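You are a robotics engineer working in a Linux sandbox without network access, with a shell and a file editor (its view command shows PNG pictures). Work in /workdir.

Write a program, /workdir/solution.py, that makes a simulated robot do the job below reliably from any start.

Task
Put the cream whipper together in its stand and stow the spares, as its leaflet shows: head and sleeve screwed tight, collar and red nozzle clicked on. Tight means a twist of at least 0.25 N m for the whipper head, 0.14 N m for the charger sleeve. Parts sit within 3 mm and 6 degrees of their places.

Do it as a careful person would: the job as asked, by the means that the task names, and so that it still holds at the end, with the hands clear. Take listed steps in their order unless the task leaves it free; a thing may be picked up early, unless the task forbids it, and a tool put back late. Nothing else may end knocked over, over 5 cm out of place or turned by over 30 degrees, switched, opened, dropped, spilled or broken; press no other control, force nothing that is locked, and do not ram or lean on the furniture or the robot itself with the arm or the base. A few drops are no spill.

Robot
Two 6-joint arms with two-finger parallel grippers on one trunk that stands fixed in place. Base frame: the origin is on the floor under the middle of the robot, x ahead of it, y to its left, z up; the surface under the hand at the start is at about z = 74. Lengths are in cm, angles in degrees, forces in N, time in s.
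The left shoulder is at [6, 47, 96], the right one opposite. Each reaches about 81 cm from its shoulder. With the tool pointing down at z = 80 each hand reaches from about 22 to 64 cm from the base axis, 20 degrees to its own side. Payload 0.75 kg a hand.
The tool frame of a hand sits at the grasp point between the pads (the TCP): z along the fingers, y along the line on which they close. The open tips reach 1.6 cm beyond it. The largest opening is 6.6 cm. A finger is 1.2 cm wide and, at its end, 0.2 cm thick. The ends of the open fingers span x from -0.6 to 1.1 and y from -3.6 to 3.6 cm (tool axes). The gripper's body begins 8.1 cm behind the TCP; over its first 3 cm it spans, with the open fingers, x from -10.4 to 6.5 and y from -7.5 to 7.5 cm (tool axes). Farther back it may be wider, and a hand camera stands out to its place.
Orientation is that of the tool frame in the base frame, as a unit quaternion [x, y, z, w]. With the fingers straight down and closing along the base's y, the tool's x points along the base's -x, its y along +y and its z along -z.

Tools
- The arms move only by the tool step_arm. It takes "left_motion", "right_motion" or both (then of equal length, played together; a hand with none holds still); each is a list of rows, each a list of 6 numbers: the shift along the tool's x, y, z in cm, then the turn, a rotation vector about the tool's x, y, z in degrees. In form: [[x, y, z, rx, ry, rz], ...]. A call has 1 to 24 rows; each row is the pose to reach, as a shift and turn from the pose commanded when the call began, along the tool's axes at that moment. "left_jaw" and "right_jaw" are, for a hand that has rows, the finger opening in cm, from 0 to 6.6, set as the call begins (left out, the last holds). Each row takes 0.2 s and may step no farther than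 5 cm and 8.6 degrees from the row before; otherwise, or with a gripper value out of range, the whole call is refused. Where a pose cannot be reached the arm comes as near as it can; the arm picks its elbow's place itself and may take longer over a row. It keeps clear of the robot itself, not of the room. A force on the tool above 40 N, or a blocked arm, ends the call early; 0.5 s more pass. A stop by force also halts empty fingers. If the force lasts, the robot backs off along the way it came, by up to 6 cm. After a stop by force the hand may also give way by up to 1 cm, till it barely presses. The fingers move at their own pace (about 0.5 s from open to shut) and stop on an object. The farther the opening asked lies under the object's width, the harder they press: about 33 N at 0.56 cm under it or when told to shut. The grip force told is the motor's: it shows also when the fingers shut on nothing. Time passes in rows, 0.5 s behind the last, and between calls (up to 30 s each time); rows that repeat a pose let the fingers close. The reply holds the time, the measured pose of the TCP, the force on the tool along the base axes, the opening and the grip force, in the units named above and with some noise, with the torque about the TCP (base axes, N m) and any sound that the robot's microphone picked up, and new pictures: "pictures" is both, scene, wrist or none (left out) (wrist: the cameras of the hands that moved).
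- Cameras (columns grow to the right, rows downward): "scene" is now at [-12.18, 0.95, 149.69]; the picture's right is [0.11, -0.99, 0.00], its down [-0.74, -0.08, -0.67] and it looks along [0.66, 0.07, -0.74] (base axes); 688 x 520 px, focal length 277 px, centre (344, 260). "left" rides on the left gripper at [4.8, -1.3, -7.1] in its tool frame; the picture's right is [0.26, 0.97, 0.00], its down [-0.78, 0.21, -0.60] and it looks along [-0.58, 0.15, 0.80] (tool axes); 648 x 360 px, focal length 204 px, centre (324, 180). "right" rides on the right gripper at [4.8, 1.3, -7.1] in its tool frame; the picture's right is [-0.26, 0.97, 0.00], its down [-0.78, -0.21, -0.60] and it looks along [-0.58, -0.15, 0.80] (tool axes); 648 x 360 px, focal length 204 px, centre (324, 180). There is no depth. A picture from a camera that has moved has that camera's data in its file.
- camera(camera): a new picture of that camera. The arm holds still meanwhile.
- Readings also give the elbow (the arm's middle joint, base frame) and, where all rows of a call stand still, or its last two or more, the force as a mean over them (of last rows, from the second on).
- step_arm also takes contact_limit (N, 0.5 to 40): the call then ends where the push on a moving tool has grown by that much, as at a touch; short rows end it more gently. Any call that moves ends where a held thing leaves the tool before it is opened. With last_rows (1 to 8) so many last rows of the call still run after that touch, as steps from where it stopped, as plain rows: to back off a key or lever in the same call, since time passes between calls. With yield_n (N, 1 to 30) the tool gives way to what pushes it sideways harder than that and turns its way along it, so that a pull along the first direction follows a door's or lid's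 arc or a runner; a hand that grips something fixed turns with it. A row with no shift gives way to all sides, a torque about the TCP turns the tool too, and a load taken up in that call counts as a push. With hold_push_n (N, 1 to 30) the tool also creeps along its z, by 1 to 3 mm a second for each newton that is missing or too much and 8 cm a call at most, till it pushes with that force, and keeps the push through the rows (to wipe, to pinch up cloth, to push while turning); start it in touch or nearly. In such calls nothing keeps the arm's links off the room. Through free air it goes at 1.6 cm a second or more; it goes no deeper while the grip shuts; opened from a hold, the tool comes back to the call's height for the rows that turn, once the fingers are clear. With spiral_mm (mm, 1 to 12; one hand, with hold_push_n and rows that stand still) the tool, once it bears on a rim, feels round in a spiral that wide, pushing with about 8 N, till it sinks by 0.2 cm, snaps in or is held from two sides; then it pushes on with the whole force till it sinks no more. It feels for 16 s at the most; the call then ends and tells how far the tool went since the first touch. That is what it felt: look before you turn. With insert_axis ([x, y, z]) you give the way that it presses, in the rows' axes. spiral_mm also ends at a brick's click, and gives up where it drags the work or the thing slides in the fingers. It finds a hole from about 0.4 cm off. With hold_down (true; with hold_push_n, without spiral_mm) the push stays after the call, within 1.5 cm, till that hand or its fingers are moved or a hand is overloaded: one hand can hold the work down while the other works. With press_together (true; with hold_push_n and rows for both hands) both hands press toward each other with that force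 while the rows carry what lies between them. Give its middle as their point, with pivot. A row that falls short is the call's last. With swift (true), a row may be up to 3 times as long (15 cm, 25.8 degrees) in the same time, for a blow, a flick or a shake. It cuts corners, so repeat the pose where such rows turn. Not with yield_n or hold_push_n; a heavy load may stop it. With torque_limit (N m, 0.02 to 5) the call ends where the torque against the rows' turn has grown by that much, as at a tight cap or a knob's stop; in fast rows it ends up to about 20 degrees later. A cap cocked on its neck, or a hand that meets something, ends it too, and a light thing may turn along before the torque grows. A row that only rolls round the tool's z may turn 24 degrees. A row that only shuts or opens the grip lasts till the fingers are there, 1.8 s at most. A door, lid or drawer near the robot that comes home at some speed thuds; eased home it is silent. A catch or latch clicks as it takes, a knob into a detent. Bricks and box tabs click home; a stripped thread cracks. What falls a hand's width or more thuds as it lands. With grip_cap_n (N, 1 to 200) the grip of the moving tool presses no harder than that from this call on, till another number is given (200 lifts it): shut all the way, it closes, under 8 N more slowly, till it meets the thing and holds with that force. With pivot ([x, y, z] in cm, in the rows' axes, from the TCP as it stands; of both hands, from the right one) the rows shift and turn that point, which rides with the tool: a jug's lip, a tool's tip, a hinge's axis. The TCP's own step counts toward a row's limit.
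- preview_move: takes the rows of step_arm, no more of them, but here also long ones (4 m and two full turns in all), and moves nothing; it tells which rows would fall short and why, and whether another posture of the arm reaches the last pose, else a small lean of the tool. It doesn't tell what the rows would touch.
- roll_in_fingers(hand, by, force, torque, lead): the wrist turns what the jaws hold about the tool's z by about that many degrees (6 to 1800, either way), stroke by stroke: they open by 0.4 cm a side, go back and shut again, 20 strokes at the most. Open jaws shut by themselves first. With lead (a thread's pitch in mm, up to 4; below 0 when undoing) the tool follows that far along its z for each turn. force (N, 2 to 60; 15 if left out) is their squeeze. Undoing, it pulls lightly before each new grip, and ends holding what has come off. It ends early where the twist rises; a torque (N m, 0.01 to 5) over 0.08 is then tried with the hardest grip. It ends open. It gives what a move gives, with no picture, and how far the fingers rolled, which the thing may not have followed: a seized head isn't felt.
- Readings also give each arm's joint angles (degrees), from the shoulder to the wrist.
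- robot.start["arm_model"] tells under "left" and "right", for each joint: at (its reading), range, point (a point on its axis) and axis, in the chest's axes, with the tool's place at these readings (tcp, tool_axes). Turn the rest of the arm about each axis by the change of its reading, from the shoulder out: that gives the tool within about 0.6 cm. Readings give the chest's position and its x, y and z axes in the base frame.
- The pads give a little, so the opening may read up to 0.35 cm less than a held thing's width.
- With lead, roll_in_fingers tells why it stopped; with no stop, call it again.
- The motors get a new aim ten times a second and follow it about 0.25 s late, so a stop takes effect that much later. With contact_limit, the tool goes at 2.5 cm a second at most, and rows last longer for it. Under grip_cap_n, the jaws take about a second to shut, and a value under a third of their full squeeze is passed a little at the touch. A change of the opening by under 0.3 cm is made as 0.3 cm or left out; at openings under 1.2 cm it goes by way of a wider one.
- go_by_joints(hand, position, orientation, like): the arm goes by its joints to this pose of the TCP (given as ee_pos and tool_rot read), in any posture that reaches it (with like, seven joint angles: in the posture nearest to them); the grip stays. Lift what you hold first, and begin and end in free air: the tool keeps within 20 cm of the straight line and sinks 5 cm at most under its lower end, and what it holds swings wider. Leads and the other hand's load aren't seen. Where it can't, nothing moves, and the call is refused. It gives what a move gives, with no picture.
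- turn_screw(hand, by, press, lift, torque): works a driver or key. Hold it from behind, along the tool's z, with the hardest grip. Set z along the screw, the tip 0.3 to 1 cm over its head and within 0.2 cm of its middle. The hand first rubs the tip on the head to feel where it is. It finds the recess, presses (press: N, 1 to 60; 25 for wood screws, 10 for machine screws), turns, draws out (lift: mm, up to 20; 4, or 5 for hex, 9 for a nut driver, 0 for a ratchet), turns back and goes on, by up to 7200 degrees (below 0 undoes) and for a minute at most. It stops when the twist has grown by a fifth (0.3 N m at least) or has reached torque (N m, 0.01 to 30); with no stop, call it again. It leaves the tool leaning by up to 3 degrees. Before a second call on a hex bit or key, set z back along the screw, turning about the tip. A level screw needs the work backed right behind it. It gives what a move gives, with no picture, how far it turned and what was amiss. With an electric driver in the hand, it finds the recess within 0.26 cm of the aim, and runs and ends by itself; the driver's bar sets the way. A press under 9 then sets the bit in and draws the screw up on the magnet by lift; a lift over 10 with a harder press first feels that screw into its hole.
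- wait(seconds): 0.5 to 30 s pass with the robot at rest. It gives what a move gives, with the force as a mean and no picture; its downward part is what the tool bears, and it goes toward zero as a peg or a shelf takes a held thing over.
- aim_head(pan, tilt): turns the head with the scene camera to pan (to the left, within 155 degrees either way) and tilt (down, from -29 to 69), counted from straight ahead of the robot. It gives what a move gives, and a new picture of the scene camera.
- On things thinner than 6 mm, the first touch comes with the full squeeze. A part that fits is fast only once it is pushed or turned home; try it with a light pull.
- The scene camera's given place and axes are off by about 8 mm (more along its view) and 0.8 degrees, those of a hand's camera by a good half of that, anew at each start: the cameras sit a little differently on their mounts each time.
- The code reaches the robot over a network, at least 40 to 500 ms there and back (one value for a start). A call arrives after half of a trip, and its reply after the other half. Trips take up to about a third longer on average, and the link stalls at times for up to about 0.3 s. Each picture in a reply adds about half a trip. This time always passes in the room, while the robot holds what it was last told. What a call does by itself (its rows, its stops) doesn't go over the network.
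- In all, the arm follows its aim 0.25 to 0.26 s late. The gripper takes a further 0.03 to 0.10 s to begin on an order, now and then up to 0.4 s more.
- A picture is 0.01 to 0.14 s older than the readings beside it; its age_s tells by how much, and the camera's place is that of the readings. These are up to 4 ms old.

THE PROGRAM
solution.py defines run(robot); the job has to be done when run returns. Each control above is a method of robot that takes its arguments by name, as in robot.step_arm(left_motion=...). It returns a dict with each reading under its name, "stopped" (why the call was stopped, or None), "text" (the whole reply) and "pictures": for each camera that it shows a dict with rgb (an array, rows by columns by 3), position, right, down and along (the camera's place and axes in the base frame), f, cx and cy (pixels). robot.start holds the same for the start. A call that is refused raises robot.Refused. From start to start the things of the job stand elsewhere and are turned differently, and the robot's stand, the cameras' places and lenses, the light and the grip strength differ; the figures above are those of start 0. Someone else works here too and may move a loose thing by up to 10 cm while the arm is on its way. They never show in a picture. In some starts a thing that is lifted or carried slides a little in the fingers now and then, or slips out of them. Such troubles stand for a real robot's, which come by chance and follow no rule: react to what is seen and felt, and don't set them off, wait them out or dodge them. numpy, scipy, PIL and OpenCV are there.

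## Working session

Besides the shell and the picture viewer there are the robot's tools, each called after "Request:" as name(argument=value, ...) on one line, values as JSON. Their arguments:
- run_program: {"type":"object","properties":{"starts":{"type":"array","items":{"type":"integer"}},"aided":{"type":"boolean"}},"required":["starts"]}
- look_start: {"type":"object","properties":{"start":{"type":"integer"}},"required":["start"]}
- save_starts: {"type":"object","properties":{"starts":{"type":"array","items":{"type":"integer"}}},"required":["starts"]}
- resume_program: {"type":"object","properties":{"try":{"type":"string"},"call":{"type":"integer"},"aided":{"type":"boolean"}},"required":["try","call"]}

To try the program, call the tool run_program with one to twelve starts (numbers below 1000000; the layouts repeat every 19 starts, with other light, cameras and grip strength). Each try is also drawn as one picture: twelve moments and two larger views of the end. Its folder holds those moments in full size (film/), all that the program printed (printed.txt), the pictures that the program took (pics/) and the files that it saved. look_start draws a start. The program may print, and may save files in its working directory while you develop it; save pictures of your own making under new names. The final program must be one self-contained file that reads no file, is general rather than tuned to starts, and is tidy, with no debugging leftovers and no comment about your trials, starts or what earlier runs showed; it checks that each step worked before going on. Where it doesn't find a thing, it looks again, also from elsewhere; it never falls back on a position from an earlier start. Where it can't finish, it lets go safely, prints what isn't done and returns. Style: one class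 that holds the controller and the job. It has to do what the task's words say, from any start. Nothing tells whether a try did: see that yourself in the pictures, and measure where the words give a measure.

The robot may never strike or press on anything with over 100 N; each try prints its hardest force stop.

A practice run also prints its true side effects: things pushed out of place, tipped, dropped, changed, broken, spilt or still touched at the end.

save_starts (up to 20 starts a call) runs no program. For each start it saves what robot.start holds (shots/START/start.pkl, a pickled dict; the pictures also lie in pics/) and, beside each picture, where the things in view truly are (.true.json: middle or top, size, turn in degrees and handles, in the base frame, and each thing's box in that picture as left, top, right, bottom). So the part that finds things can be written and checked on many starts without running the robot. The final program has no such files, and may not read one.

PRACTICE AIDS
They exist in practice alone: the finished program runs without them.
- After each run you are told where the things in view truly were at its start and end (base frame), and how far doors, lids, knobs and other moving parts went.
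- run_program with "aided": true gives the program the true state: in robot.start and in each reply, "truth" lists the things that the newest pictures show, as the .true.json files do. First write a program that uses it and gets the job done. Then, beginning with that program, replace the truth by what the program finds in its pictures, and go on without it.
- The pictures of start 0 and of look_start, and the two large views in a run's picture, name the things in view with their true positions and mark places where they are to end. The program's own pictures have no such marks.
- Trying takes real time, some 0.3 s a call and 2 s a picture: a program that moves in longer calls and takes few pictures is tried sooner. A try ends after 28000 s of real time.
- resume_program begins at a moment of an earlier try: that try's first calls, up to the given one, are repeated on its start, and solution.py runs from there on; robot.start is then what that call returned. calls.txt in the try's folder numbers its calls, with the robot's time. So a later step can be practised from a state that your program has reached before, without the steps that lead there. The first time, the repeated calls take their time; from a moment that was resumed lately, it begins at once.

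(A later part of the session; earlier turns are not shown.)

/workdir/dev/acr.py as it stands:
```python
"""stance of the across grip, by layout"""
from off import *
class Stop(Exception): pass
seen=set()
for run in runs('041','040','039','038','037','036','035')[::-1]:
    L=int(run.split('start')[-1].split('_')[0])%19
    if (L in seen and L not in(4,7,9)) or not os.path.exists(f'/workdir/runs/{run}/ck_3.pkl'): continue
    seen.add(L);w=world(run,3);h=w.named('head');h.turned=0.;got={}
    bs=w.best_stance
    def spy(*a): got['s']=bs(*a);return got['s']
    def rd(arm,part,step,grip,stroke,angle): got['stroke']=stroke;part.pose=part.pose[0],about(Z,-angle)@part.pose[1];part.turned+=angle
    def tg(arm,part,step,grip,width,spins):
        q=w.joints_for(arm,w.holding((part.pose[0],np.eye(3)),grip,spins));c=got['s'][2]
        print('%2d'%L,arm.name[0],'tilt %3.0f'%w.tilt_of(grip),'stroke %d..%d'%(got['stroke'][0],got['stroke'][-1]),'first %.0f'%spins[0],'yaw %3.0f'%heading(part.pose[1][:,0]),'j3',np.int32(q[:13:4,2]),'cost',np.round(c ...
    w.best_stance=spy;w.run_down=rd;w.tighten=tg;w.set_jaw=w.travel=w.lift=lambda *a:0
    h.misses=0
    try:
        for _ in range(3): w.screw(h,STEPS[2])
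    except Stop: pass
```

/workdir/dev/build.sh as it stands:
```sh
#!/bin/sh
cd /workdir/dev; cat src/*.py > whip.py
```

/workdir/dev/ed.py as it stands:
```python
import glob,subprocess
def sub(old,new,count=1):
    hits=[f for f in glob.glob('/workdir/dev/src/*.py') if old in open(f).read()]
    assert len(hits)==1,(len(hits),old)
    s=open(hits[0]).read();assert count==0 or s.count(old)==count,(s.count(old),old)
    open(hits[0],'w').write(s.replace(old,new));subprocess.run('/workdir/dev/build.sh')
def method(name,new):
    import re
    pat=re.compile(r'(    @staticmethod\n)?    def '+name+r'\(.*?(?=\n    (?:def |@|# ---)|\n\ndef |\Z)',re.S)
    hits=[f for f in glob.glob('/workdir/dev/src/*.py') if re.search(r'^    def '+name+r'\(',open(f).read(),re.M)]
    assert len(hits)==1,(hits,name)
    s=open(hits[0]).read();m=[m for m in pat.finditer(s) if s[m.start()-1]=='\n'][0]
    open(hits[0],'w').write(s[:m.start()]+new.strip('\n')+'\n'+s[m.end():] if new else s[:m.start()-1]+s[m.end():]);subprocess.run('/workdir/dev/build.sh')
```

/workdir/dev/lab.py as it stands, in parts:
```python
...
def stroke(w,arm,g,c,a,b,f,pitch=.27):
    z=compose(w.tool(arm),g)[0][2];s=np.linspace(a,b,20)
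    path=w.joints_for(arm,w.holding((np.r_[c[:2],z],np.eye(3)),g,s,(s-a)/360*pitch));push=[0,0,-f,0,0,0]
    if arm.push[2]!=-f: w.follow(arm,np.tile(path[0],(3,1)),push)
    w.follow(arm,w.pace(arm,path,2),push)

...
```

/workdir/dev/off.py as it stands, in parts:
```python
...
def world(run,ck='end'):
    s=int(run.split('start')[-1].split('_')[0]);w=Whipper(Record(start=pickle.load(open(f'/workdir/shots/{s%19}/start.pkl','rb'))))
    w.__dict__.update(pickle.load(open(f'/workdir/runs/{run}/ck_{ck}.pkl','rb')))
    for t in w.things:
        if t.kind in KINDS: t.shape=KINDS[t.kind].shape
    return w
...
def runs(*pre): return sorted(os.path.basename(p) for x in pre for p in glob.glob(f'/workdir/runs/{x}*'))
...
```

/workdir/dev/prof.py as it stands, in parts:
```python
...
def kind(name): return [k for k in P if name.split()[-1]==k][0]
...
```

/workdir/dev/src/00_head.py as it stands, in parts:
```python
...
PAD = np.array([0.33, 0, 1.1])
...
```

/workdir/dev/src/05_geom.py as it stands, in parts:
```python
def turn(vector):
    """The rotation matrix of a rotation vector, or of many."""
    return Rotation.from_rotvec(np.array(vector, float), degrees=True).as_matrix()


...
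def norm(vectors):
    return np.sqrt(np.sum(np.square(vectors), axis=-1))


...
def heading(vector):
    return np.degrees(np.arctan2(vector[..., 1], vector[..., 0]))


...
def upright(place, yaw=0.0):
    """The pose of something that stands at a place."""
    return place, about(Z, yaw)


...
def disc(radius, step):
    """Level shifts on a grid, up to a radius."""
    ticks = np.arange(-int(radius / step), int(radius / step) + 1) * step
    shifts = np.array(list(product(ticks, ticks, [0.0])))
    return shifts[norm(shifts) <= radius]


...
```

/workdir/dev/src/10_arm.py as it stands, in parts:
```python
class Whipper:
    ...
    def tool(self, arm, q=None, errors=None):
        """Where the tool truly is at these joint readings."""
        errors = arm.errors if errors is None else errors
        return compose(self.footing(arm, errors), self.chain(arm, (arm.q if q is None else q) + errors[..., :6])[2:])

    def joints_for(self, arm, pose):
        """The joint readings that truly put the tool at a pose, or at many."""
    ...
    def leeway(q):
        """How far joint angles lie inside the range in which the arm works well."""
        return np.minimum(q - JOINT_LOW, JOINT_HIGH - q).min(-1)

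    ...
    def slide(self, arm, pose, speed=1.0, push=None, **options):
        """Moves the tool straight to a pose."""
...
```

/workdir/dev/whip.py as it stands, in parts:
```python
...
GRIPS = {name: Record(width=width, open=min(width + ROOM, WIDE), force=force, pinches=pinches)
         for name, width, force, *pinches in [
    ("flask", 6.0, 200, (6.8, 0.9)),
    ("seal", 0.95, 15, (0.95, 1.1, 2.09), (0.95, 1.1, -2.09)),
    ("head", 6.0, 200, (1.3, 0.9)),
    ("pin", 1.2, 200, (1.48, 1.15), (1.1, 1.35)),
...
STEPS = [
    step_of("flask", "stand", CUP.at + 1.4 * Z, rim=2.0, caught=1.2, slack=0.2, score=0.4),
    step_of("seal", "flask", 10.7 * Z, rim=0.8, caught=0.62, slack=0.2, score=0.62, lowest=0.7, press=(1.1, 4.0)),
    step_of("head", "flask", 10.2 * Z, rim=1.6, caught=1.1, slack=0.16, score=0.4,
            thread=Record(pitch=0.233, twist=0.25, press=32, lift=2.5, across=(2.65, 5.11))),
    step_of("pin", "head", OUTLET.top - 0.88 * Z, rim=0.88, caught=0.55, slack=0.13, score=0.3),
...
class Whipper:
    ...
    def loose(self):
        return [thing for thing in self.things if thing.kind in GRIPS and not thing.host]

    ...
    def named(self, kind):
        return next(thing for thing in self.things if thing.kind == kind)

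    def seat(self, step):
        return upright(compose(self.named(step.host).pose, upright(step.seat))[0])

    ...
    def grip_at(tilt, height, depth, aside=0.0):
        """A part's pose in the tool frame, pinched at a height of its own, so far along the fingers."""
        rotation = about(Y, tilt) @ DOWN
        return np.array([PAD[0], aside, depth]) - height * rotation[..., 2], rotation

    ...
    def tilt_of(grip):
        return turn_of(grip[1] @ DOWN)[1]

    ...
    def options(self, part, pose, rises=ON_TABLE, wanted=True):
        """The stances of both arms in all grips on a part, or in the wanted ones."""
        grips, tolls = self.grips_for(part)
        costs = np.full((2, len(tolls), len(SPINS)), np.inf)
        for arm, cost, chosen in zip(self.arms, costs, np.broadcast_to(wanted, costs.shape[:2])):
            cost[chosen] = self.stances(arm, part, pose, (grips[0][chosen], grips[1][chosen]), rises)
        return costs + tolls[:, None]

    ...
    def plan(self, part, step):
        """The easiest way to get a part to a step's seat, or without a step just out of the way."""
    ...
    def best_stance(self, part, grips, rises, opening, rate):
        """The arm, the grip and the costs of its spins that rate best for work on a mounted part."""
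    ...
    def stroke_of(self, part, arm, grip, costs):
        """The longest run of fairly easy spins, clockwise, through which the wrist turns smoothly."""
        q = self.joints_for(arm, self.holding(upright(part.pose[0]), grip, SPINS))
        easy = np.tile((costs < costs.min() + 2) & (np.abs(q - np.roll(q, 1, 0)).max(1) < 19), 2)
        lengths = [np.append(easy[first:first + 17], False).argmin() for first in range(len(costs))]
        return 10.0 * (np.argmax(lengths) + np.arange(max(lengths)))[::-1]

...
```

```bash
cd /workdir && sed -n 1374,1876p solution.py
```

```text
    def named(self, kind):
        return next(thing for thing in self.things if thing.kind == kind)

    def seat(self, step):
        return upright(compose(self.named(step.host).pose, upright(step.seat))[0])

    # ------------------------------------------------------------ choosing grips
    @staticmethod
    def grip_at(tilt, height, depth, aside=0.0):
        """A part's pose in the tool frame, pinched at a height of its own, so far along the fingers."""
        rotation = about(Y, tilt) @ DOWN
        return np.array([PAD[0], aside, depth]) - height * rotation[..., 2], rotation

    @staticmethod
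    def tilt_of(grip):
        return turn_of(grip[1] @ DOWN)[1]

    def grips_for(self, part):
        """All grips on a part, and how much each counts against a plan."""
        pinches = GRIPS[part.kind].pinches
        grips = [np.concatenate(each) for each in zip(*(self.grip_at(TILTS, *pinch) for pinch in pinches))]
        return grips, np.concatenate([np.abs(TILTS - 15) / 160 + 0.8 * (k > 0) for k in range(len(pinches))])

    @staticmethod
    def holding(pose, grip, spin=0.0, rise=0.0):
        """The tool's pose that holds a part at a pose, spun about the part's axis and raised."""
        place, rotation = compose((pose[0] + np.multiply.outer(rise, Z), pose[1] @ about(Z, spin)), inverse(grip))
        return place, np.broadcast_to(rotation, place.shape + (3,)).copy()

    def stances(self, arm, part, pose, grips, rises, opening=None):
        """How awkward it is to have a part at a pose and above it, by grip and spin: infinite where it can't be."""
        tools = self.holding(pose, (grips[0][..., None, None, :], grips[1][..., None, None, :, :]),
                             SPINS[:, None], np.array(rises, float))
        q, (_, roll, dip) = self.joints_for(arm, tools), np.moveaxis(tools[1][..., 0, 2, :], -1, 0)
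        leeway = np.where(np.ptp(q, axis=-2).max(-1) < 50, self.leeway(q).min(-1), -1)
        gap = np.where((leeway > 0) & (np.abs(roll) < 0.6) & (dip < 0.1), 9.0, 0)
        checks = [(k, opening or GRIPS[part.kind].open) for k in range(len(rises))]
        if rises is ON_TABLE and not part.shape.knobs:
            checks.append((0, 0))  # Nothing else may stand between the fingers.
        for k, jaw in checks:
            fits = gap > 0.12
            if fits.any():
                gap[fits] = np.minimum(gap[fits], self.clearance(arm, q[fits][:, k], jaw, part))
        return (np.where(gap > 0.12, 0.6 / np.maximum(gap, 0.12), np.inf) + 6 / (4 + np.maximum(leeway, 0))
                + 2 * np.abs(roll) + np.maximum(62 - q[..., 0, 2], 0) / 15)

    def options(self, part, pose, rises=ON_TABLE, wanted=True):
        """The stances of both arms in all grips on a part, or in the wanted ones."""
        grips, tolls = self.grips_for(part)
        costs = np.full((2, len(tolls), len(SPINS)), np.inf)
        for arm, cost, chosen in zip(self.arms, costs, np.broadcast_to(wanted, costs.shape[:2])):
            cost[chosen] = self.stances(arm, part, pose, (grips[0][chosen], grips[1][chosen]), rises)
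        return costs + tolls[:, None]

    def free_spots(self, part):
        """Spots on the table with room around them, first those that both arms reach well."""
        room = np.min([self.distance_to(thing, self.inland + 0.9 * Z) - thing.shape.height / 4
                       for thing in self.things if thing is not part], 0)
        room = np.minimum(room, 6) - 0.15 * norm(self.inland - [33, 0, TABLE])
        for _ in range(10):
            spot = self.inland[room.argmax()]
            room[norm(self.inland - spot) < 7] = -99
            yield spot

    def stopovers(self, part, spot):
        """Poses in which a part could be set down on a spot, and whether it would stand shakily."""
        for tilt in KINDS[part.kind].rests:
            for yaw in range(0, 360, 30) if tilt % 180 else [0]:
                pose = self.resting(part.shape, spot, tilt, yaw)
                corners = pose[0] + part.shape.corners @ pose[1].T
                if all(self.distance_to(thing, corners).min() > 1 for thing in self.things if thing is not part):
                    yield pose, not tilt and part.shape.height > 5 * part.shape.pieces[0].r[1]

    def plan(self, part, step):
        """The easiest way to get a part to a step's seat, or without a step just out of the way."""
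        spins = self.options(part, part.pose)
        taking = spins.min(2)
        giving = self.options(part, self.seat(step), step.rises).min(2) if step else np.full(taking.shape, np.inf)
        ways = [(taking + giving, None)]
        for tried, spot in enumerate(self.free_spots(part)):
            if np.isinf(taking).all() or min(costs.min() for costs, _ in ways) < max(6, 2 * tried + 4):
                break
            for pose, shaky in self.stopovers(part, spot):
                stop = self.options(part, pose, wanted=np.isfinite(np.minimum(taking, giving))).min(2) + shaky
                ways.append((taking + stop + min((stop + giving).min(), 20) + 0.5, pose))
        costs, stopover = min(ways, key=lambda way: way[0].min())
        side, k = np.unravel_index(costs.argmin(), costs.shape)
        return Record(part=part, cost=costs.min(), arm=self.arms[side], stopover=stopover,
                      grip=[each[k] for each in self.grips_for(part)[0]], spin=SPINS[spins[side, k].argmin()])

    def hindrance(self, part):
        """The loose part that stands in the way of taking another."""
        things, costs = self.things, []
        for other in self.loose():
            if other is not part and norm(other.pose[0] - part.pose[0]) < 12:
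                self.things = [thing for thing in things if thing is not other]
                costs.append((min(self.options(part, part.pose).min(), 20 + norm(other.pose[0] - part.pose[0])), other))
        self.things = things
        if not costs:
            raise RuntimeError(f"no hand gets at the {part.kind}")
        return min(costs, key=lambda each: each[0])[1]

    # ------------------------------------------------------------ taking and leaving
    @staticmethod
    def headroom(part, tool):
        """How far the tool has to rise from a pose for the fingertips to pass over a part."""
        top = part.pose[0][2] + max(part.shape.pieces[0].z * part.pose[1][2, 2])
        return max(top + 1.3 - (tool[0] + tool[1] @ PAD)[2], 3)

    def pick(self, way):
        """Takes a loose part, after a last look from right above it."""
        arm, part, grip, spin = way.arm, way.part, way.grip, way.spin
        arm.point, rise = PAD, self.headroom(part, self.holding(part.pose, grip, spin)) + 0.5
        self.set_jaw(arm, GRIPS[part.kind].open)
        self.travel(arm, self.joints_for(arm, self.holding(part.pose, grip, spin, rise)))
        view = self.glance(arm)
        if self.is_gone(part, view) or not self.refit(part, [*way.views, view], 0.3):
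            raise RuntimeError(f"the {part.kind} has moved")
        self.settle(arm, self.holding(part.pose, grip, spin, 3.2), 0.15, 2)
        goal = self.holding(part.pose, grip, spin)
        if not self.slide(arm, goal) or norm(self.tool(arm)[0] - goal[0]) > 0.9:
            raise RuntimeError(f"the fingers don't get around the {part.kind}")
        self.settle(arm, goal, 0.07, 3)
        self.shut(arm, part, grip, GRIPS[part.kind].width)
        self.thud = False
        self.lift(arm, 3.5)

    def shut(self, arm, part, grip, width):
        """Shuts the fingers on a part, which they square up and centre between them."""
        self.set_jaw(arm, 0, GRIPS[part.kind].force, 6)
        if not -0.45 < arm.opening - width < 0.03:
            raise RuntimeError(f"the fingers didn't get the {part.kind}")
        place, rotation = compose(inverse(self.tool(arm)), part.pose)
        height = (PAD - place) @ rotation[:, 2]
        pinched = (place + rotation[:, 2] * height) * [1, 0, 1] + grip[0] * Y
        rotation = swing(rotation[:, 2], rotation[:, 2] * [1, 0, 1]) @ rotation
        arm.held, arm.grip, arm.width = part, (pinched - rotation[:, 2] * height, rotation), width

    def lift(self, arm, rise):
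        place, rotation = self.tool(arm)
        self.slide(arm, (place + rise * Z, rotation))

    def carried(self, arm):
        """The pose of the part in a hand."""
        arm.held.pose = compose(self.tool(arm), arm.grip)
        return arm.held.pose

    def has_slid(self, arm, view):
        """Whether a held part has slid between the pads, by a picture and, if that says so, by one more from higher up.

        Its new place is noted."""
        part, tool, ticks = arm.held, self.tool(arm), disc(2.4, 0.08)[:, [0, 2, 1]]
        shifts, pose = ticks @ tool[1].T, self.carried(arm)
        swings = [compose(tool, compose((PAD, about(Y, tilt)), (arm.grip[0] - PAD, arm.grip[1])))
                  for tilt in range(-48, 49, 6)]
        views = [view]
        while True:
            kept = [self.best_of(part, [each], [pose], shifts[norm(shifts) < 0.3]) for each in views]
            shifted = self.best_of(part, views, [pose], shifts), part.pose
            swung = self.best_of(part, views, swings, shifts) - 0.14, part.pose
            part.pose = found = max(shifted, swung, key=lambda each: each[0])[1]
            slid = all(self.score_of(part, [each]) > 1.1 * score + 0.05 for each, score in zip(views, kept))
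            if not slid or len(views) > 1:
                break
            self.lift(arm, 2.5)
            # The camera rides with the part, so only the background has changed.
            views.append(self.glance(arm))
            views[1].pose = view.pose
        if slid:
            arm.grip = compose(inverse(tool), found)
        self.carried(arm)
        return slid

    def lower(self, arm, pose, spin, rise, force, speed=0.25):
        """Moves a held part down toward a pose with a push.  Returns by how much its foot then misses the pose."""
        self.slide(arm, self.holding(pose, arm.grip, spin, rise), speed, downward(force))
        return self.carried(arm)[0] - pose[0]

    def relax(self, arm):
        self.follow(arm, np.tile(arm.q, (2, 1)), np.zeros(6))

    def release(self, arm):
        """Takes the push off and opens the fingers a little."""
        self.relax(arm)
        arm.held = None
        self.set_jaw(arm, max(arm.width, arm.opening) + ROOM, rows=3)

    def leave(self, arm, part):
        self.release(arm)
        self.lift(arm, self.headroom(part, self.tool(arm)))

    def hover(self, arm, pose, rises):
        """Carries a held part to above a pose.  Returns the spin that suits the arm, and a picture from there."""
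        for _ in range(3):
            costs = self.stances(arm, arm.held, pose, arm.grip, rises)
            if np.isinf(costs.min()):
                costs = self.stances(arm, arm.held, pose, arm.grip, np.maximum(rises, 0.8), arm.opening + 0.4)
            if np.isinf(costs.min()):
                raise RuntimeError(f"the {arm.held.kind} can't be placed in this grip")
            spin = SPINS[costs.argmin()]
            self.travel(arm, self.joints_for(arm, self.holding(pose, arm.grip, spin, rises[-1])))
            view = self.glance(arm)
            if not self.has_slid(arm, view):
                break
        arm.point = arm.grip[0]
        return spin, view

    def set_down(self, arm, pose):
        """Puts a held part on the table."""
        part = arm.held
        spin = self.hover(arm, pose, ON_TABLE)[0]
        self.settle(arm, self.holding(pose, arm.grip, spin, 1), 0.15, 2)
        miss = self.lower(arm, pose, spin, -0.05, 1.5)
        part.pose = pose[0] + miss * [1, 1, 0], part.pose[1] if part.shape.knobs else pose[1]
        self.leave(arm, part)

    # ------------------------------------------------------------ joining
    def sink(self, arm, step, aim, spin, rise):
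        """Lowers a held part bit by bit until it bears on something or is in.  Returns how far it is off its aim."""
        snaps, lowest = self.snaps, step.caught - 0.4
        for level in np.linspace(rise, lowest, 2 + int((rise - lowest) / 1.3))[1:]:
            miss = self.lower(arm, aim, spin, level, 3)
            if miss[2] > level + 0.6:
                break
        if step.click and miss[2] < (step.caught if step.clear > step.rim else step.rim + 0.3):
            for force in range(8, 30, 4):
                if self.snaps == snaps:
                    miss = self.lower(arm, aim, spin, max(miss[2] - 0.3, 0), force, 0.15)
        return miss

    def insert(self, arm, step, views):
        """Brings a held part into its seat, and tells whether it clicked.

        Where it bears on the rim, it is tried again at the likeliest place beside that."""
        host, snaps = self.named(step.host), self.snaps
        spin, view = self.hover(arm, self.seat(step), step.rises)
        if self.is_gone(host, view) or not self.refit(host, [*views, view], 0.3):
            raise RuntimeError(f"the {step.host} has moved")
        seat, rise, shifts = self.seat(step), step.clear, disc(0.6, 0.04)
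        belief = prior = (1 + (norm(shifts) / 0.15) ** 2) ** -2.0
        reach = np.exp(-0.5 * (norm(shifts[:, None] - shifts) / 0.1) ** 2)
        for tried in range(16):
            if tried % 4 == 2 and self.has_slid(arm, self.glance(arm)):
                belief, rise = prior, step.clear
            aim = seat[0] + shifts[(reach @ belief).argmax()], seat[1]
            self.settle(arm, self.holding(aim, arm.grip, spin, rise + 0.35), 0.4 * step.slack, 4)
            miss = self.sink(arm, step, aim, spin, rise)
            if miss[2] < step.caught or self.snaps > snaps:
                if not step.click:
                    self.lower(arm, (aim[0] + miss * [1, 1, 0], aim[1]), spin, max(miss[2] - 0.8, 0), 4)
                return self.snaps > snaps
            belief = belief * np.where(norm((seat[0] + shifts - aim[0] - miss)[:, :2]) < step.slack, 0.15, 1)
            rise = max(step.rim, miss[2])
        raise RuntimeError(f"the {step.kind} doesn't go into its place")

    def best_stance(self, part, grips, rises, opening, rate):
        """The arm, the grip and the costs of its spins that rate best for work on a mounted part."""
        pose = upright(part.pose[0])
        choices = [(arm, grip, costs) for arm in self.arms
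                   for *grip, costs in zip(*grips, self.stances(arm, part, pose, grips, rises, opening))]
        arm, grip, costs = min(choices, key=lambda choice: rate(*choice) + abs(self.tilt_of(choice[1])) / 40)
        if np.isinf(costs.min()):
            raise RuntimeError(f"no hand gets at the {part.kind}")
        return arm, grip, costs

    def press(self, part, step):
        """Presses a part with both fingertips' lower corners, across earlier presses.  Tells whether it is home."""
        height, opening = step.press
        tilts, pose, snaps = np.arange(-50, 51, 10.0), upright(part.pose[0]), self.snaps
        grips = self.grip_at(tilts, height, 1.55)
        grips = grips[0] + np.outer(0.45 * np.sign(tilts), X), grips[1]
        again = 3 * sum(np.cos(np.radians(SPINS - spin)) ** 2 for spin in part.presses)
        arm, grip, costs = self.best_stance(part, grips, (0.4, 2), opening, lambda *choice: (choice[2] + again).min())
        spin = SPINS[(costs + again).argmin()]
        part.presses.append(spin)
        arm.point = grip[0] + height * grip[1][:, 2]
        self.travel(arm, self.joints_for(arm, self.holding(pose, grip, spin, 2.5)))
        self.set_jaw(arm, opening, rows=4)
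        self.settle(arm, self.holding(pose, grip, spin, 1.1), 0.08)
        for force in (2, 8, 14, 20, 27):
            if self.snaps == snaps:
                self.slide(arm, self.holding(pose, grip, spin), 0.15, downward(force))
        sunk = compose(self.tool(arm), grip)[0][2] - pose[0][2] < 0.35
        self.relax(arm)
        self.lift(arm, 2.5)
        return self.snaps > snaps if step.click else sunk and len(part.presses) > 1

    def stroke_of(self, part, arm, grip, costs):
        """The longest run of fairly easy spins, clockwise, through which the wrist turns smoothly."""
        q = self.joints_for(arm, self.holding(upright(part.pose[0]), grip, SPINS))
        easy = np.tile((costs < costs.min() + 2) & (np.abs(q - np.roll(q, 1, 0)).max(1) < 19), 2)
        lengths = [np.append(easy[first:first + 17], False).argmin() for first in range(len(costs))]
        return 10.0 * (np.argmax(lengths) + np.arange(max(lengths)))[::-1]

    def turning(self, arm, part, step, grip, width, spins, press):
        """Takes a new hold of a threaded part, pushes it down and turns it.  Yields the twist at each further spin."""
        seat, thread = self.seat(step), step.thread
        pose = seat[0] + Z * thread.pitch * max(TURNS - part.turned / 360, 0), seat[1]
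        part.pose = upright(pose[0], heading(part.pose[1][:, 0]))
        now = compose(self.tool(arm), grip)
        back = np.linspace(spins[0] + 150 - (spins[0] + 150 - heading(now[1][:, 0])) % 360, spins[0], 20)
        rises = np.r_[now[0][2] - pose[0][2], np.full(20, thread.lift)]
        self.follow(arm, self.pace(arm, self.joints_for(arm, self.holding(pose, grip, np.r_[back[0], back], rises)), 2))
        self.settle(arm, self.holding(pose, grip, spins[0]), *((0.06, 5) if press > 20 else (0.15, 2)))
        self.shut(arm, part, grip, width)
        for start, end in zip(spins, spins[1:]):
            level = np.r_[pose[0][:2], max(self.carried(arm)[0][2], pose[0][2] - 0.6)], pose[1]
            path = self.joints_for(arm, self.holding(level, grip, np.linspace(start, end, 9)))
            pause = np.tile(path[0], (4 * any(downward(press) != arm.push), 1))
            if not self.follow(arm, np.vstack([pause, self.pace(arm, path, 2)]), downward(press)):
                press -= 3
            elif 25 < press < 40 and self.reply[arm.name + "_force"][2] < 27:
                press += 2
            part.turned += start - end
            self.carried(arm)
            yield end, self.twist(arm, pose[0])

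    def twist(self, arm, axis):
        """The torque on a hand about an upright axis."""
        lever = (self.tool(arm)[0] - axis) / 100
        return self.reply[arm.name + "_ft_torque"][2] + np.cross(lever, self.reply[arm.name + "_force"])[2]

    def run_down(self, arm, part, step, grip, stroke, angle):
        """Turns a threaded part by an angle, in strokes that begin where the fingers miss its lever."""
        usual, goal = GRIPS[part.kind], part.turned + angle
        fingers = self.hand_balls(usual.open)[:, :3]
        while part.turned < goal - 1:
            places, rotations = self.holding(upright(part.pose[0]), grip, stroke[:-1])
            gaps = self.distance_to(part, places[:, None] + fingers @ np.swapaxes(rotations, 1, 2), True).min(1)
            first = stroke[np.minimum(gaps, 0.45).argmax()]
            length = min(first - stroke[-1], goal - part.turned)
            spins = np.linspace(first, first - length, 2 + int(length / 45))
            twists = list(self.turning(arm, part, step, grip, usual.width, spins, 15))
            if part.turned < 360 * TURNS:
                part.running += twists
            self.release(arm)

    def tighten(self, arm, part, step, grip, width, spins):
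        """Turns a threaded part on in small steps.  Tells whether the twist rose enough above its running twist."""
        wanted, gains, tight = step.thread.twist, [0.0], False
        for spin, twist in self.turning(arm, part, step, grip, width, spins, step.thread.press):
            nearest = sorted(part.running, key=lambda each: abs(each[0] - spin))[:9]
            gains.append(twist - np.median([running for _, running in nearest]))
            steady = len(gains) > 9 and np.median(gains[-9:]) > wanted
            tight = steady or (gains[-1] > wanted + 0.07 and gains[-2] > wanted)
            if tight:
                break
        self.release(arm)
        return tight

    def screw(self, part, step):
        """Runs a part down its thread and tightens it; the push on it keeps the flask from turning in its cup.

        The head needs more push than a pinch can give.  So it is first turned until its outlet is toward the robot.
        Once pictures show it so, the fingers take it across its inlet and outlet and stand on its top.
        Tells whether the part is tight."""
        usual, thread, tilts = GRIPS[part.kind], step.thread, np.arange(-60, 61, 10.0)
        self.forget(part, part.pose[0])
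        try:
            arm, grip, costs = self.best_stance(
                part, self.grip_at(tilts, *usual.pinches[0]), (0.3, thread.lift + 0.5), None,
                lambda *choice: choice[2].min() + 20 / (len(self.stroke_of(part, *choice)) + 0.1))
        finally:
            self.things.append(part)
        stroke = self.stroke_of(part, arm, grip, costs)
        angle, first, hold = 360 * TURNS - 40 - part.turned, stroke[0], (grip, usual.width)
        if thread.across:
            yaw, first = min(((spin + side, spin) for spin in stroke[:max(len(stroke) - 7, 1)] for side in (90, -90)),
                             key=lambda each: abs((each[0] + 150) % 360 - 180))
            least = angle + 70 if angle > -65 else -15
            angle = least + (heading(part.pose[1][:, 0]) - yaw - least) % 360
            hold = None
            if least < 0 and angle < 15:
                angle, first, tilt = 0, first + angle + 6, self.tilt_of(grip)
                hold = self.grip_at(tilt, thread.across[0] + abs(tilt) / 130, 1.6), thread.across[1]
        self.set_jaw(arm, usual.open)
        self.travel(arm, self.joints_for(arm, self.holding(upright(part.pose[0]), grip, stroke[0], 3.5)))
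        self.run_down(arm, part, step, grip, stroke, angle)
        last = min(stroke[-1], first - 30)
        tight = bool(hold) and self.tighten(arm, part, step, *hold, np.arange(first, last - 1, -5))
        self.lift(arm, 3.5)
        return tight

    # ------------------------------------------------------------ the job
    def size_up(self, part, step):
        """Plans for a part from pictures that are taken close to it by the hand that is to fetch it."""
        views = self.inspect(self.nearest_arm(part.pose[0]), part)
        way = self.plan(part, step)
        if np.isfinite(way.cost) and way.arm is not views[0].arm:
            views = self.close_ups(way.arm, part, self.middle(part))
            if not self.refit(part, views, 0.8):
                raise RuntimeError(f"the {part.kind} has moved")
        way.views = views
        return way

    def bring(self, step):
        """Fetches the part for a step, by way of the table where one grip won't do, and puts it in."""
        for _ in range(8):
            self.keep_track()
            parts = [part for part in self.loose() if part.kind == step.kind] or [self.search(step.kind)]
            part = parts[0] if len(parts) == 1 else min(parts, key=lambda each: self.plan(each, step).cost)
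            way = self.size_up(part, step)
            if np.isinf(way.cost):
                way = self.size_up(self.hindrance(part), None)
            if np.isinf(way.cost):
                break
            views = None if way.stopover else self.inspect_seat(way.arm, step)
            if self.keep_track():
                continue
            self.pick(way)
            if way.stopover:
                self.set_down(way.arm, way.stopover)
                continue
            part.fast = self.insert(way.arm, step, views) or not (step.press or step.thread)
            part.host, part.pose = self.named(step.host), upright(self.seat(step)[0], heading(part.pose[1][:, 0]))
            part.step, part.turned, part.running, part.presses = step, 0.0, [], []
            self.leave(way.arm, part)
            return part
        raise RuntimeError(f"no hand gets the {step.kind} to its place")

    def is_home(self, part, step):
        """Whether pictures from close by show a part in its seat.  For the head, they also tell just how it sits."""
        arm, place = max(self.arms, key=lambda each: np.abs(each.q - PARKED).max()), self.seat(step)[0]
        views = self.close_ups(arm, part, place + 0.75 * part.shape.height * Z)
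        poses = [upright(place, yaw) for yaw in self.yaws(part.shape, 0, 0.5)]
        shifts = np.vstack([disc(0.7, 0.07) + rise * Z for rise in np.arange(-0.3, 0.8, 0.1)])
        shown = self.best_of(part, views, poses, shifts, 0) > step.score
        if shown and part.shape.knobs:
            self.fit(part, views, [0.2, 0.2, 0.1, 0, 0, 5])
            part.host.pose = part.host.pose[0] + (part.pose[0] - place) * [1, 1, 0], part.host.pose[1]
        part.pose = self.seat(step)[0], part.pose[1]
        return shown and not self.is_off_colour(part, views)

    def do(self, step):
        part = next((thing for thing in self.things if thing.host and thing.step is step), None) or self.bring(step)
        for _ in range(6):
            if not self.is_home(part, step) or self.thud:
                self.retrieve(part, step)
            if part.fast:
                return
            part.fast = (self.screw if step.thread else self.press)(part, step)
        raise RuntimeError(f"the {part.kind} doesn't become fast")

    def retrieve(self, part, step):
        """Looks for a part that may have left its seat.  If it lies nowhere else, it is there after all."""
        self.forget(part, part.pose[0])
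        self.thud = False
        try:
            self.search(part.kind, part.pose[0][2] + part.shape.height - TABLE)
        except LookupError:
            self.things.append(part)
        else:
            raise RuntimeError(f"the {part.kind} didn't stay in its place")

    def recover(self):
        """Gets both hands empty and clear after something went wrong."""
        for arm in self.arms:
            if arm.held and not arm.held.host:
                self.lift(arm, 4)
                stops = [(self.stances(arm, arm.held, pose, arm.grip, (0.3, 3)).min() + shaky + rank / 3, pose)
                         for rank, spot in enumerate(self.free_spots(arm.held))
                         for pose, shaky in self.stopovers(arm.held, spot)]
                self.set_down(arm, min(stops, key=lambda stop: stop[0])[1])
            elif self.clearance(arm, arm.q)[0] < 2:
                arm.width = 0
                self.release(arm)
                self.lift(arm, 4)

    def persist(self, action, *arguments):
        """Tries something again and again, from a safe state each time."""
        for attempt in range(7):
            try:
                if attempt:
                    self.recover()
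                return action(*arguments)
            except (RuntimeError, ValueError) as trouble:
                print(f"Trouble: {trouble}.")
        raise LookupError("no attempt succeeds")

    def withdraw(self):
        self.recover()
        for arm in sorted(self.arms, key=lambda each: -np.abs(each.q - PARKED).max()):
            self.park(arm)

    def work(self):
        """Does the leaflet's steps in their order, and takes the hands away whatever comes of it."""
        steps = list(STEPS)
        try:
            self.persist(self.take_stock)
            while steps:
                self.persist(self.do, steps[0])
                steps.pop(0)
        except LookupError as reason:
            undone = ", ".join(f"{step.kind} on {step.host}" for step in steps)
            print(f"Stopping, because {reason}. Not done: {undone}.")
        finally:
            with suppress(LookupError):
                self.persist(self.withdraw)


def run(robot):
    Whipper(robot).work()
```

```bash
cd /workdir && sed -n 125,133p solution.py && cat dev/off.py && ls runs | tail -30 && ls dev/keep118 && cd dev && time ../py acr.py | sort -n
```

```text
def disc(radius, step):
    """Level shifts on a grid, up to a radius."""
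    ticks = np.arange(-int(radius / step), int(radius / step) + 1) * step
    shifts = np.array(list(product(ticks, ticks, [0.0])))
    return shifts[norm(shifts) <= radius]


"""offline replay helpers"""
from runner import *
from lab import upright,dots,label
from plot import *
import glob,sys
def world(run,ck='end'):
    s=int(run.split('start')[-1].split('_')[0]);w=Whipper(Record(start=pickle.load(open(f'/workdir/shots/{s%19}/start.pkl','rb'))))
    w.__dict__.update(pickle.load(open(f'/workdir/runs/{run}/ck_{ck}.pkl','rb')))
    for t in w.things:
        if t.kind in KINDS: t.shape=KINDS[t.kind].shape
    return w
def shape(k): return KINDS[k].shape if k in KINDS else dict(deck=DECK,leaflet=LEAFLET)[k]
def adopt(w,v,things=True):
    if things: w.things=[Record(kind=k,pose=p,shape=shape(k),host=None) for k,p in v.things]
    if v.arm: v.arm=w.arms[v.arm.side>0]
    v.robot=[(w.arms[a.side>0],q,o) for a,q,o in v.robot]
    for a,q,o in v.robot: a.q,a.opening=q,o
    return w.prepare(v)
def show(w,t,v,size=240,half=None,c=None,r=.7,g=.7):
    n=upright(v,w.middle(t) if c is None else c,half or t.shape.bound*1.3,size);n.im=gam(n.im,g)
    if r: dots(n,w.edges_in(v,t)[0],r=r)
    return n.im
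def gam(im,g=.65): return np.clip(255*(im/255.)**g,0,255).astype(np.uint8)
def runs(*pre): return sorted(os.path.basename(p) for x in pre for p in glob.glob(f'/workdir/runs/{x}*'))
def stock(run):
    """the survey of a run, with calibrated poses"""
    w=world(run,0 if os.path.exists(f'/workdir/runs/{run}/ck_0.pkl') else 'end');K=w.things;A=views(run);V=[adopt(w,v,False) for v in A[:21]]
    for v in V[:20]: v.pose=w.camera_pose(v)
    T={(t['name'],tuple(t['centre'])):t for v in V for t in v.truth};w.things=K[:1]
    return w,V,list(T.values()),K
def true_of(T,kind,p=np.zeros(3)):
    c=[x for x in T if NM.get(kind,kind) in x['name']];return min(c,key=lambda x:norm(true_mid(x)-p)) if c else None
043_start63
043_start70
043_start78
043_start89
043_start94
043_start97
044_start106
044_start107
044_start108
044_start109
044_start110
044_start111
045_start106
046_start108
047_start106
048_start112
048_start113
048_start114
048_start115
048_start116
048_start117
049_start117
050_start117
051_start118
051_start119
051_start120
051_start121
051_start122
051_start123
052_start118
000_left.json
000_left.png
000_right.json
000_right.png
000_scene.json
000_scene.png
001_scene.json
001_scene.png
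006_left.json
006_left.png
010_left.json
010_left.png
014_left.json
014_left.png
018_left.json
018_left.png
022_left.json
022_left.png
026_left.json
026_left.png
031_left.json
031_left.png
035_left.json
035_left.png
040_left.json
040_left.png
048_right.json
048_right.png
052_right.json
052_right.png
056_right.json
056_right.png
060_right.json
060_right.png
064_right.json
064_right.png
068_right.json
068_right.png
072_right.json
072_right.png
076_right.json
076_right.png
079_right.json
079_right.png
083_right.json
083_right.png
086_right.json
086_right.png
089_scene.json
089_scene.png
092_left.json
092_left.png
094_left.json
094_left.png
096_left.json
096_left.png
100_left.json
100_left.png
102_left.json
102_left.png
106_left.json
106_left.png
109_left.json
109_left.png
117_left.json
117_left.png
127_left.json
127_left.png
130_left.json
130_left.png
132_left.json
132_left.png
135_left.json
135_left.png
137_left.json
137_left.png
139_left.json
139_left.png
144_left.json
144_left.png
147_left.json
147_left.png
149_left.json
149_left.png
152_left.json
152_left.png
154_left.json
154_left.png
156_left.json
156_left.png
158_left.json
158_left.png
161_left.json
161_left.png
164_left.json
164_left.png
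166_left.json
166_left.png
168_left.json
168_left.png
171_left.json
171_left.png
173_left.json
173_left.png
175_left.json
175_left.png
177_left.json
177_left.png
182_left.json
182_left.png
190_left.json
190_left.png
197_left.json
197_left.png
208_left.json
208_left.png
228_left.json
228_left.png
232_left.json
232_left.png
248_right.json
248_right.png
251_right.json
251_right.png
268_left.json
268_left.png
271_left.json
271_left.png
273_left.json
273_left.png
275_left.json
275_left.png
277_left.json
277_left.png
280_left.json
280_left.png
284_left.json
284_left.png
291_left.json
291_left.png
301_left.json
301_left.png
304_left.json
304_left.png
464_right.json
464_right.png
467_right.json
467_right.png
 0 l tilt   0 stroke 320..160 first 306 yaw  30 j3 [ 83  83  84  84] cost [ 1.20  1.10  1.00  0.90  1.00  1.30]
 1 l tilt  20 stroke 390..240 first 316 yaw  40 j3 [ 67  65  59  48] cost [ 2.30  1.10  1.00  1.00  1.30  2.70]
 2 l tilt  10 stroke 370..210 first 306 yaw  30 j3 [ 60  58  54  48] cost [ 1.40  1.00  1.00  1.20  1.70  2.50]
 3 l tilt   0 stroke 310..150 first 306 yaw  30 j3 [ 67  67  67  68] cost [ 1.10  1.20  1.10  1.00  0.90  1.10]
 4 r tilt  30 stroke 90..10 first 96 yaw   0 j3 [ 17  45  54  54] cost [ 3.40  1.70  1.70]
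 4 r tilt  30 stroke 90..10 first 96 yaw   0 j3 [ 18  45  54  54] cost [ 3.20  1.60  1.70]
 4 r tilt  30 stroke 90..10 first 96 yaw  -0 j3 [ 19  46  54  54] cost [ 3.20  1.70  1.70]
 5 l tilt  10 stroke 380..220 first 306 yaw  30 j3 [ 58  55  51  44] cost [ 1.60  1.20  1.10  1.20  1.70  2.50]
 6 l tilt   0 stroke 310..150 first 306 yaw  30 j3 [ 71  71  71  71] cost [ 0.90  0.90  0.90  0.90  0.90  1.10]
 7 l tilt  20 stroke 380..250 first 326 yaw  50 j3 [ 60  60  55  46] cost [ 2.70  1.40  1.00  1.20  2.20]
 8 l tilt   0 stroke 320..160 first 306 yaw  30 j3 [ 57  57  58  58] cost [ 1.20  1.20  1.20  1.10  1.00  1.10]
 9 r tilt   0 stroke 160..0 first 126 yaw  30 j3 [ 73  72  72  72] cost [ 0.90  0.90  0.90  0.90  0.90  0.90]
 9 r tilt  20 stroke 490..330 first 486 yaw  30 j3 [ 43  56  64  69] cost [ 2.30  1.10  0.90  0.90  1.00  1.90]
10 l tilt   0 stroke 330..170 first 306 yaw  30 j3 [ 73  74  74  74] cost [ 0.90  0.90  0.90  1.00  1.00  1.10]
11 l tilt   0 stroke 340..180 first 306 yaw  30 j3 [ 72  73  73  73] cost [ 0.90  0.90  0.90  0.90  0.90  1.10]
12 l tilt   0 stroke 320..160 first 306 yaw  30 j3 [ 59  59  59  60] cost [ 1.00  1.00  1.00  1.00  1.00  1.10]
13 l tilt  20 stroke 390..250 first 326 yaw  50 j3 [ 64  63  58  49] cost [ 2.70  1.40  1.00  1.00  1.70]
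14 l tilt   0 stroke 320..160 first 306 yaw  30 j3 [ 65  65  65  65] cost [ 0.90  1.00  1.00  1.00  1.00  1.10]
15 l tilt  20 stroke 380..260 first 336 yaw  60 j3 [ 60  61  58  50] cost [ 2.30  1.20  1.00  1.30  2.40]
16 l tilt  20 stroke 390..250 first 326 yaw  50 j3 [ 64  64  59  50] cost [ 2.60  1.30  1.00  1.00  1.60]
17 l tilt   0 stroke 320..160 first 306 yaw  30 j3 [ 76  76  76  77] cost [ 0.90  0.90  0.90  0.90  0.90  1.20]
18 l tilt   0 stroke 320..160 first 306 yaw  30 j3 [ 66  66  67  67] cost [ 1.00  1.00  0.90  0.90  1.00  1.20]
real	0m5.237s
user	0m4.982s
sys	0m0.256s
```

```bash
cd /workdir/dev && cat > yaw4.py <<'EOF'
from off import *
import copy
R=[r for r in runs('043','042','041','040','039','038','037','036','035')[::-1] if int(r.split('start')[-1].split('_')[0])%19==int(sys.argv[1]) and os.path.exists(f'/workdir/runs/{r}/ck_3.pkl')]
print(R)
for run in R:
    w=world(run,3);h=w.named('head');print(run,h.pose[0].round(1),'final yaw %.0f'%heading(h.pose[1][:,0]))
run=R[0]
for yaw in range(20,-101,-15):
    w=world(run,3);h=w.named('head');h.pose=upright(h.pose[0],yaw);out=[]
    for step in STEPS[3:]:
        part=[p for p in w.loose() if p.kind==step.kind][0]
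        c=w.options(part,w.seat(step),step.rises).min(2)
        way=w.plan(part,step) if step.host=='head' else None
        out.append('%s %.1f/%.1f%s'%(step.kind[:3],c[0].min(),c[1].min(),'(%.1f%s)'%(way.cost,'s' if way.stopover else '') if way else ''))
        part.host,part.pose,part.step=w.named(step.host),upright(w.seat(step)[0]),step
        if step.thread:
            usual,thread,tilts=GRIPS[part.kind],step.thread,np.arange(-60,61,10.)
            w.things=[t for t in w.things if t is not part]
            arm,grip,costs=w.best_stance(part,w.grip_at(tilts,*usual.pinches[0]),(0.3,thread.lift+.5),None,lambda *ch:ch[2].min()+20/(len(w.stroke_of(part,*ch))+.1))
            s=w.stroke_of(part,arm,grip,costs);w.things.append(part)
            out.append('[%s t%.0f %d..%d c%.1f]'%(arm.name[0],w.tilt_of(grip),s[0],s[-1],costs.min()))
    print('%4d'%yaw,' '.join(out))
EOF
time ../py yaw4.py 4
```

```text
['040_start80', '040_start61', '035_start42']
040_start80 [51.80 -0.40 85.70] final yaw -12
040_start61 [51.80 -0.50 85.70] final yaw -22
035_start42 [51.60 -0.40 85.80] final yaw -136Traceback (most recent call last):
  File "/workdir/dev/yaw4.py", line 9, in <module>
    w=world(run,3);h=w.named('head');h.pose=upright(h.pose[0],yaw);out=[]
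                                            ~~~~~~~^^^^^^^^^^^^^^^
TypeError: upright() missing 1 required positional argument: 'half'

real	0m0.417s
user	0m0.393s
sys	0m0.024s
```

```bash
cd /workdir/dev && sed -i 's/^import copy/from whip import upright/' yaw4.py && time ../py yaw4.py 4
```

```text
['040_start80', '040_start61', '035_start42']
040_start80 [51.80 -0.40 85.70] final yaw -12
040_start61 [51.80 -0.50 85.70] final yaw -22
035_start42 [51.60 -0.40 85.80] final yaw -136
  20 pin 2.1/2.0(3.8) col 1.2/1.1(2.4) red 1.8/1.8(3.3) cha 1.3/1.0(3.0) sle 1.0/1.0(2.0) [l t40 350..280 c1.0] whi 1.5/inf blu 1.3/inf cha 1.0/1.1 cha 0.8/1.8 cha 0.7/2.4
   5 pin 2.1/2.1(3.9) col 1.1/1.1(2.3) red 1.8/1.8(3.3) cha 1.7/1.3(3.3) sle 1.0/1.0(2.0) [r t40 80..10 c1.0] whi 1.5/inf blu 1.3/inf cha 1.0/1.1 cha 0.8/1.8 cha 0.7/2.4
 -10 pin 2.1/2.1(4.0) col 1.1/1.1(2.3) red 1.8/1.8(3.3) cha 1.2/1.5(3.6) sle 1.0/1.0(2.0) [r t40 80..10 c0.9] whi 1.7/inf blu 1.3/inf cha 1.0/1.1 cha 0.8/1.8 cha 0.7/2.4
 -25 pin 2.1/2.1(4.1) col 1.1/1.2(2.3) red 1.8/1.8(3.3) cha 1.1/1.2(3.3) sle 1.0/1.0(2.0) [l t40 350..290 c1.3] whi 1.6/inf blu 1.3/inf cha 1.0/1.1 cha 0.8/1.8 cha 0.7/2.4
 -40 pin 2.1/2.1(4.7) col 1.1/1.5(2.3) red 1.8/1.8(3.3) cha 1.1/1.1(3.1) sle 1.0/1.0(2.0) [l t40 350..290 c1.3] whi 1.5/inf blu 1.3/inf cha 1.0/1.1 cha 0.8/1.8 cha 0.7/2.4
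 -55 pin 2.1/2.2(5.1) col 1.1/2.1(2.3) red 1.8/1.8(3.3) cha 1.2/1.0(3.1) sle 1.0/0.9(2.0) [l t40 350..290 c1.3] whi 1.5/inf blu 1.3/inf cha 1.0/1.1 cha 0.8/1.8 cha 0.7/2.4
 -70 pin 2.1/2.2(6.3) col 1.1/2.9(2.3) red 1.8/1.8(3.3) cha 1.0/0.9(2.9) sle 1.0/0.9(2.0) [l t40 350..280 c1.3] whi 1.5/inf blu 1.3/inf cha 1.0/1.1 cha 0.8/1.8 cha 0.7/2.4
 -85 pin 2.1/2.4(7.9s) col 1.1/3.2(2.3) red 1.8/1.8(3.3) cha 1.4/0.8(2.8) sle 1.0/0.9(2.0) [l t40 350..280 c1.2] whi 1.5/inf blu 1.3/inf cha 1.0/1.1 cha 0.8/1.8 cha 0.7/2.4
-100 pin 2.2/4.0(6.6) col 1.1/1.8(2.4) red 1.8/1.9(3.3) cha 1.6/0.8(2.8) sle 1.0/0.9(2.0) [r t30 80..0 c1.4] whi 1.5/inf blu 1.3/inf cha 1.0/1.1 cha 0.8/1.8 cha 0.7/2.4
real	1m3.307s
user	1m2.381s
sys	0m0.920s
```

```bash
cd /workdir/dev && ../py - <<'EOF'
from ed import *
sub('''            yaw, first = min(((spin + side, spin) for spin in stroke[:max(len(stroke) - 7, 1)] for side in (90, -90)),
                             key=lambda each: abs((each[0] + 150) % 360 - 180))
''','''            yaw, first = min(((spin + side, spin) for spin in stroke[:max(len(stroke) - 5, 1)] for side in (90, -90)),
                             key=lambda each: abs((each[0] + 150) % 360 - 180) + 40 * costs[int(each[1] % 360 / 10)])
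''')
method('lift','''
    def lift(self, arm, rise):
        """Raises the fingertips.  At the end of its reach, the hand leans as far as it has to for that."""
        (place, rotation), leans = self.tool(arm), disc(30, 3)
        rotations = turn(leans) @ rotation
        places = place + rise * Z + (rotation - rotations) @ PAD
        lack = min(self.leeway(arm.q) + 1, -5) - self.leeway(self.joints_for(arm, (places, rotations)))
        best = (100 * np.maximum(lack, 0) + norm(leans)).argmin()
        self.slide(arm, (places[best], rotations[best]))
''')
EOF
../py acr.py | sort -n
```

```text
 0 l tilt   0 stroke 320..160 first 306 yaw  30 j3 [ 83  83  84  84] cost [ 1.20  1.10  1.00  0.90  1.00  1.30]
 1 l tilt  20 stroke 390..240 first 306 yaw  30 j3 [ 67  62  54  41] cost [ 2.30  1.10  1.00  1.00  1.30  2.70]
 2 l tilt  10 stroke 370..210 first 306 yaw  30 j3 [ 60  58  54  48] cost [ 1.40  1.00  1.00  1.20  1.70  2.50]
 3 l tilt   0 stroke 310..150 first 306 yaw  30 j3 [ 67  67  67  68] cost [ 1.10  1.20  1.10  1.00  0.90  1.10]
 4 r tilt  30 stroke 90..10 first 66 yaw -30 j3 [ 51  55  51] cost [ 3.20  1.60  1.70]
 4 r tilt  30 stroke 90..10 first 66 yaw -30 j3 [ 51  55  51] cost [ 3.20  1.70  1.70]
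 4 r tilt  30 stroke 90..10 first 66 yaw -30 j3 [ 51  55  51] cost [ 3.40  1.70  1.70]
 5 l tilt  10 stroke 380..220 first 306 yaw  30 j3 [ 58  55  51  44] cost [ 1.60  1.20  1.10  1.20  1.70  2.50]
 6 l tilt   0 stroke 310..150 first 306 yaw  30 j3 [ 71  71  71  71] cost [ 0.90  0.90  0.90  0.90  0.90  1.10]
 7 l tilt  20 stroke 380..250 first 306 yaw  30 j3 [ 60  55  46] cost [ 2.70  1.40  1.00  1.20  2.20]
 8 l tilt   0 stroke 320..160 first 306 yaw  30 j3 [ 57  57  58  58] cost [ 1.20  1.20  1.20  1.10  1.00  1.10]
 9 r tilt   0 stroke 160..0 first 126 yaw  30 j3 [ 73  72  72  72] cost [ 0.90  0.90  0.90  0.90  0.90  0.90]
 9 r tilt  20 stroke 490..330 first 466 yaw  10 j3 [ 56  64  69  70] cost [ 2.30  1.10  0.90  0.90  1.00  1.90]
10 l tilt   0 stroke 330..170 first 306 yaw  30 j3 [ 73  74  74  74] cost [ 0.90  0.90  0.90  1.00  1.00  1.10]
11 l tilt   0 stroke 340..180 first 306 yaw  30 j3 [ 72  73  73  73] cost [ 0.90  0.90  0.90  0.90  0.90  1.10]
12 l tilt   0 stroke 320..160 first 306 yaw  30 j3 [ 59  59  59  60] cost [ 1.00  1.00  1.00  1.00  1.00  1.10]
13 l tilt  20 stroke 390..250 first 306 yaw  30 j3 [ 63  58  49] cost [ 2.70  1.40  1.00  1.00  1.70]
14 l tilt   0 stroke 320..160 first 306 yaw  30 j3 [ 65  65  65  65] cost [ 0.90  1.00  1.00  1.00  1.00  1.10]
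15 l tilt  20 stroke 380..260 first 316 yaw  40 j3 [ 61  58  50] cost [ 2.30  1.20  1.00  1.30  2.40]
16 l tilt  20 stroke 390..250 first 306 yaw  30 j3 [ 64  59  50] cost [ 2.60  1.30  1.00  1.00  1.60]
17 l tilt   0 stroke 320..160 first 306 yaw  30 j3 [ 76  76  76  77] cost [ 0.90  0.90  0.90  0.90  0.90  1.20]
18 l tilt   0 stroke 320..160 first 306 yaw  30 j3 [ 66  66  67  67] cost [ 1.00  1.00  0.90  0.90  1.00  1.20]
```

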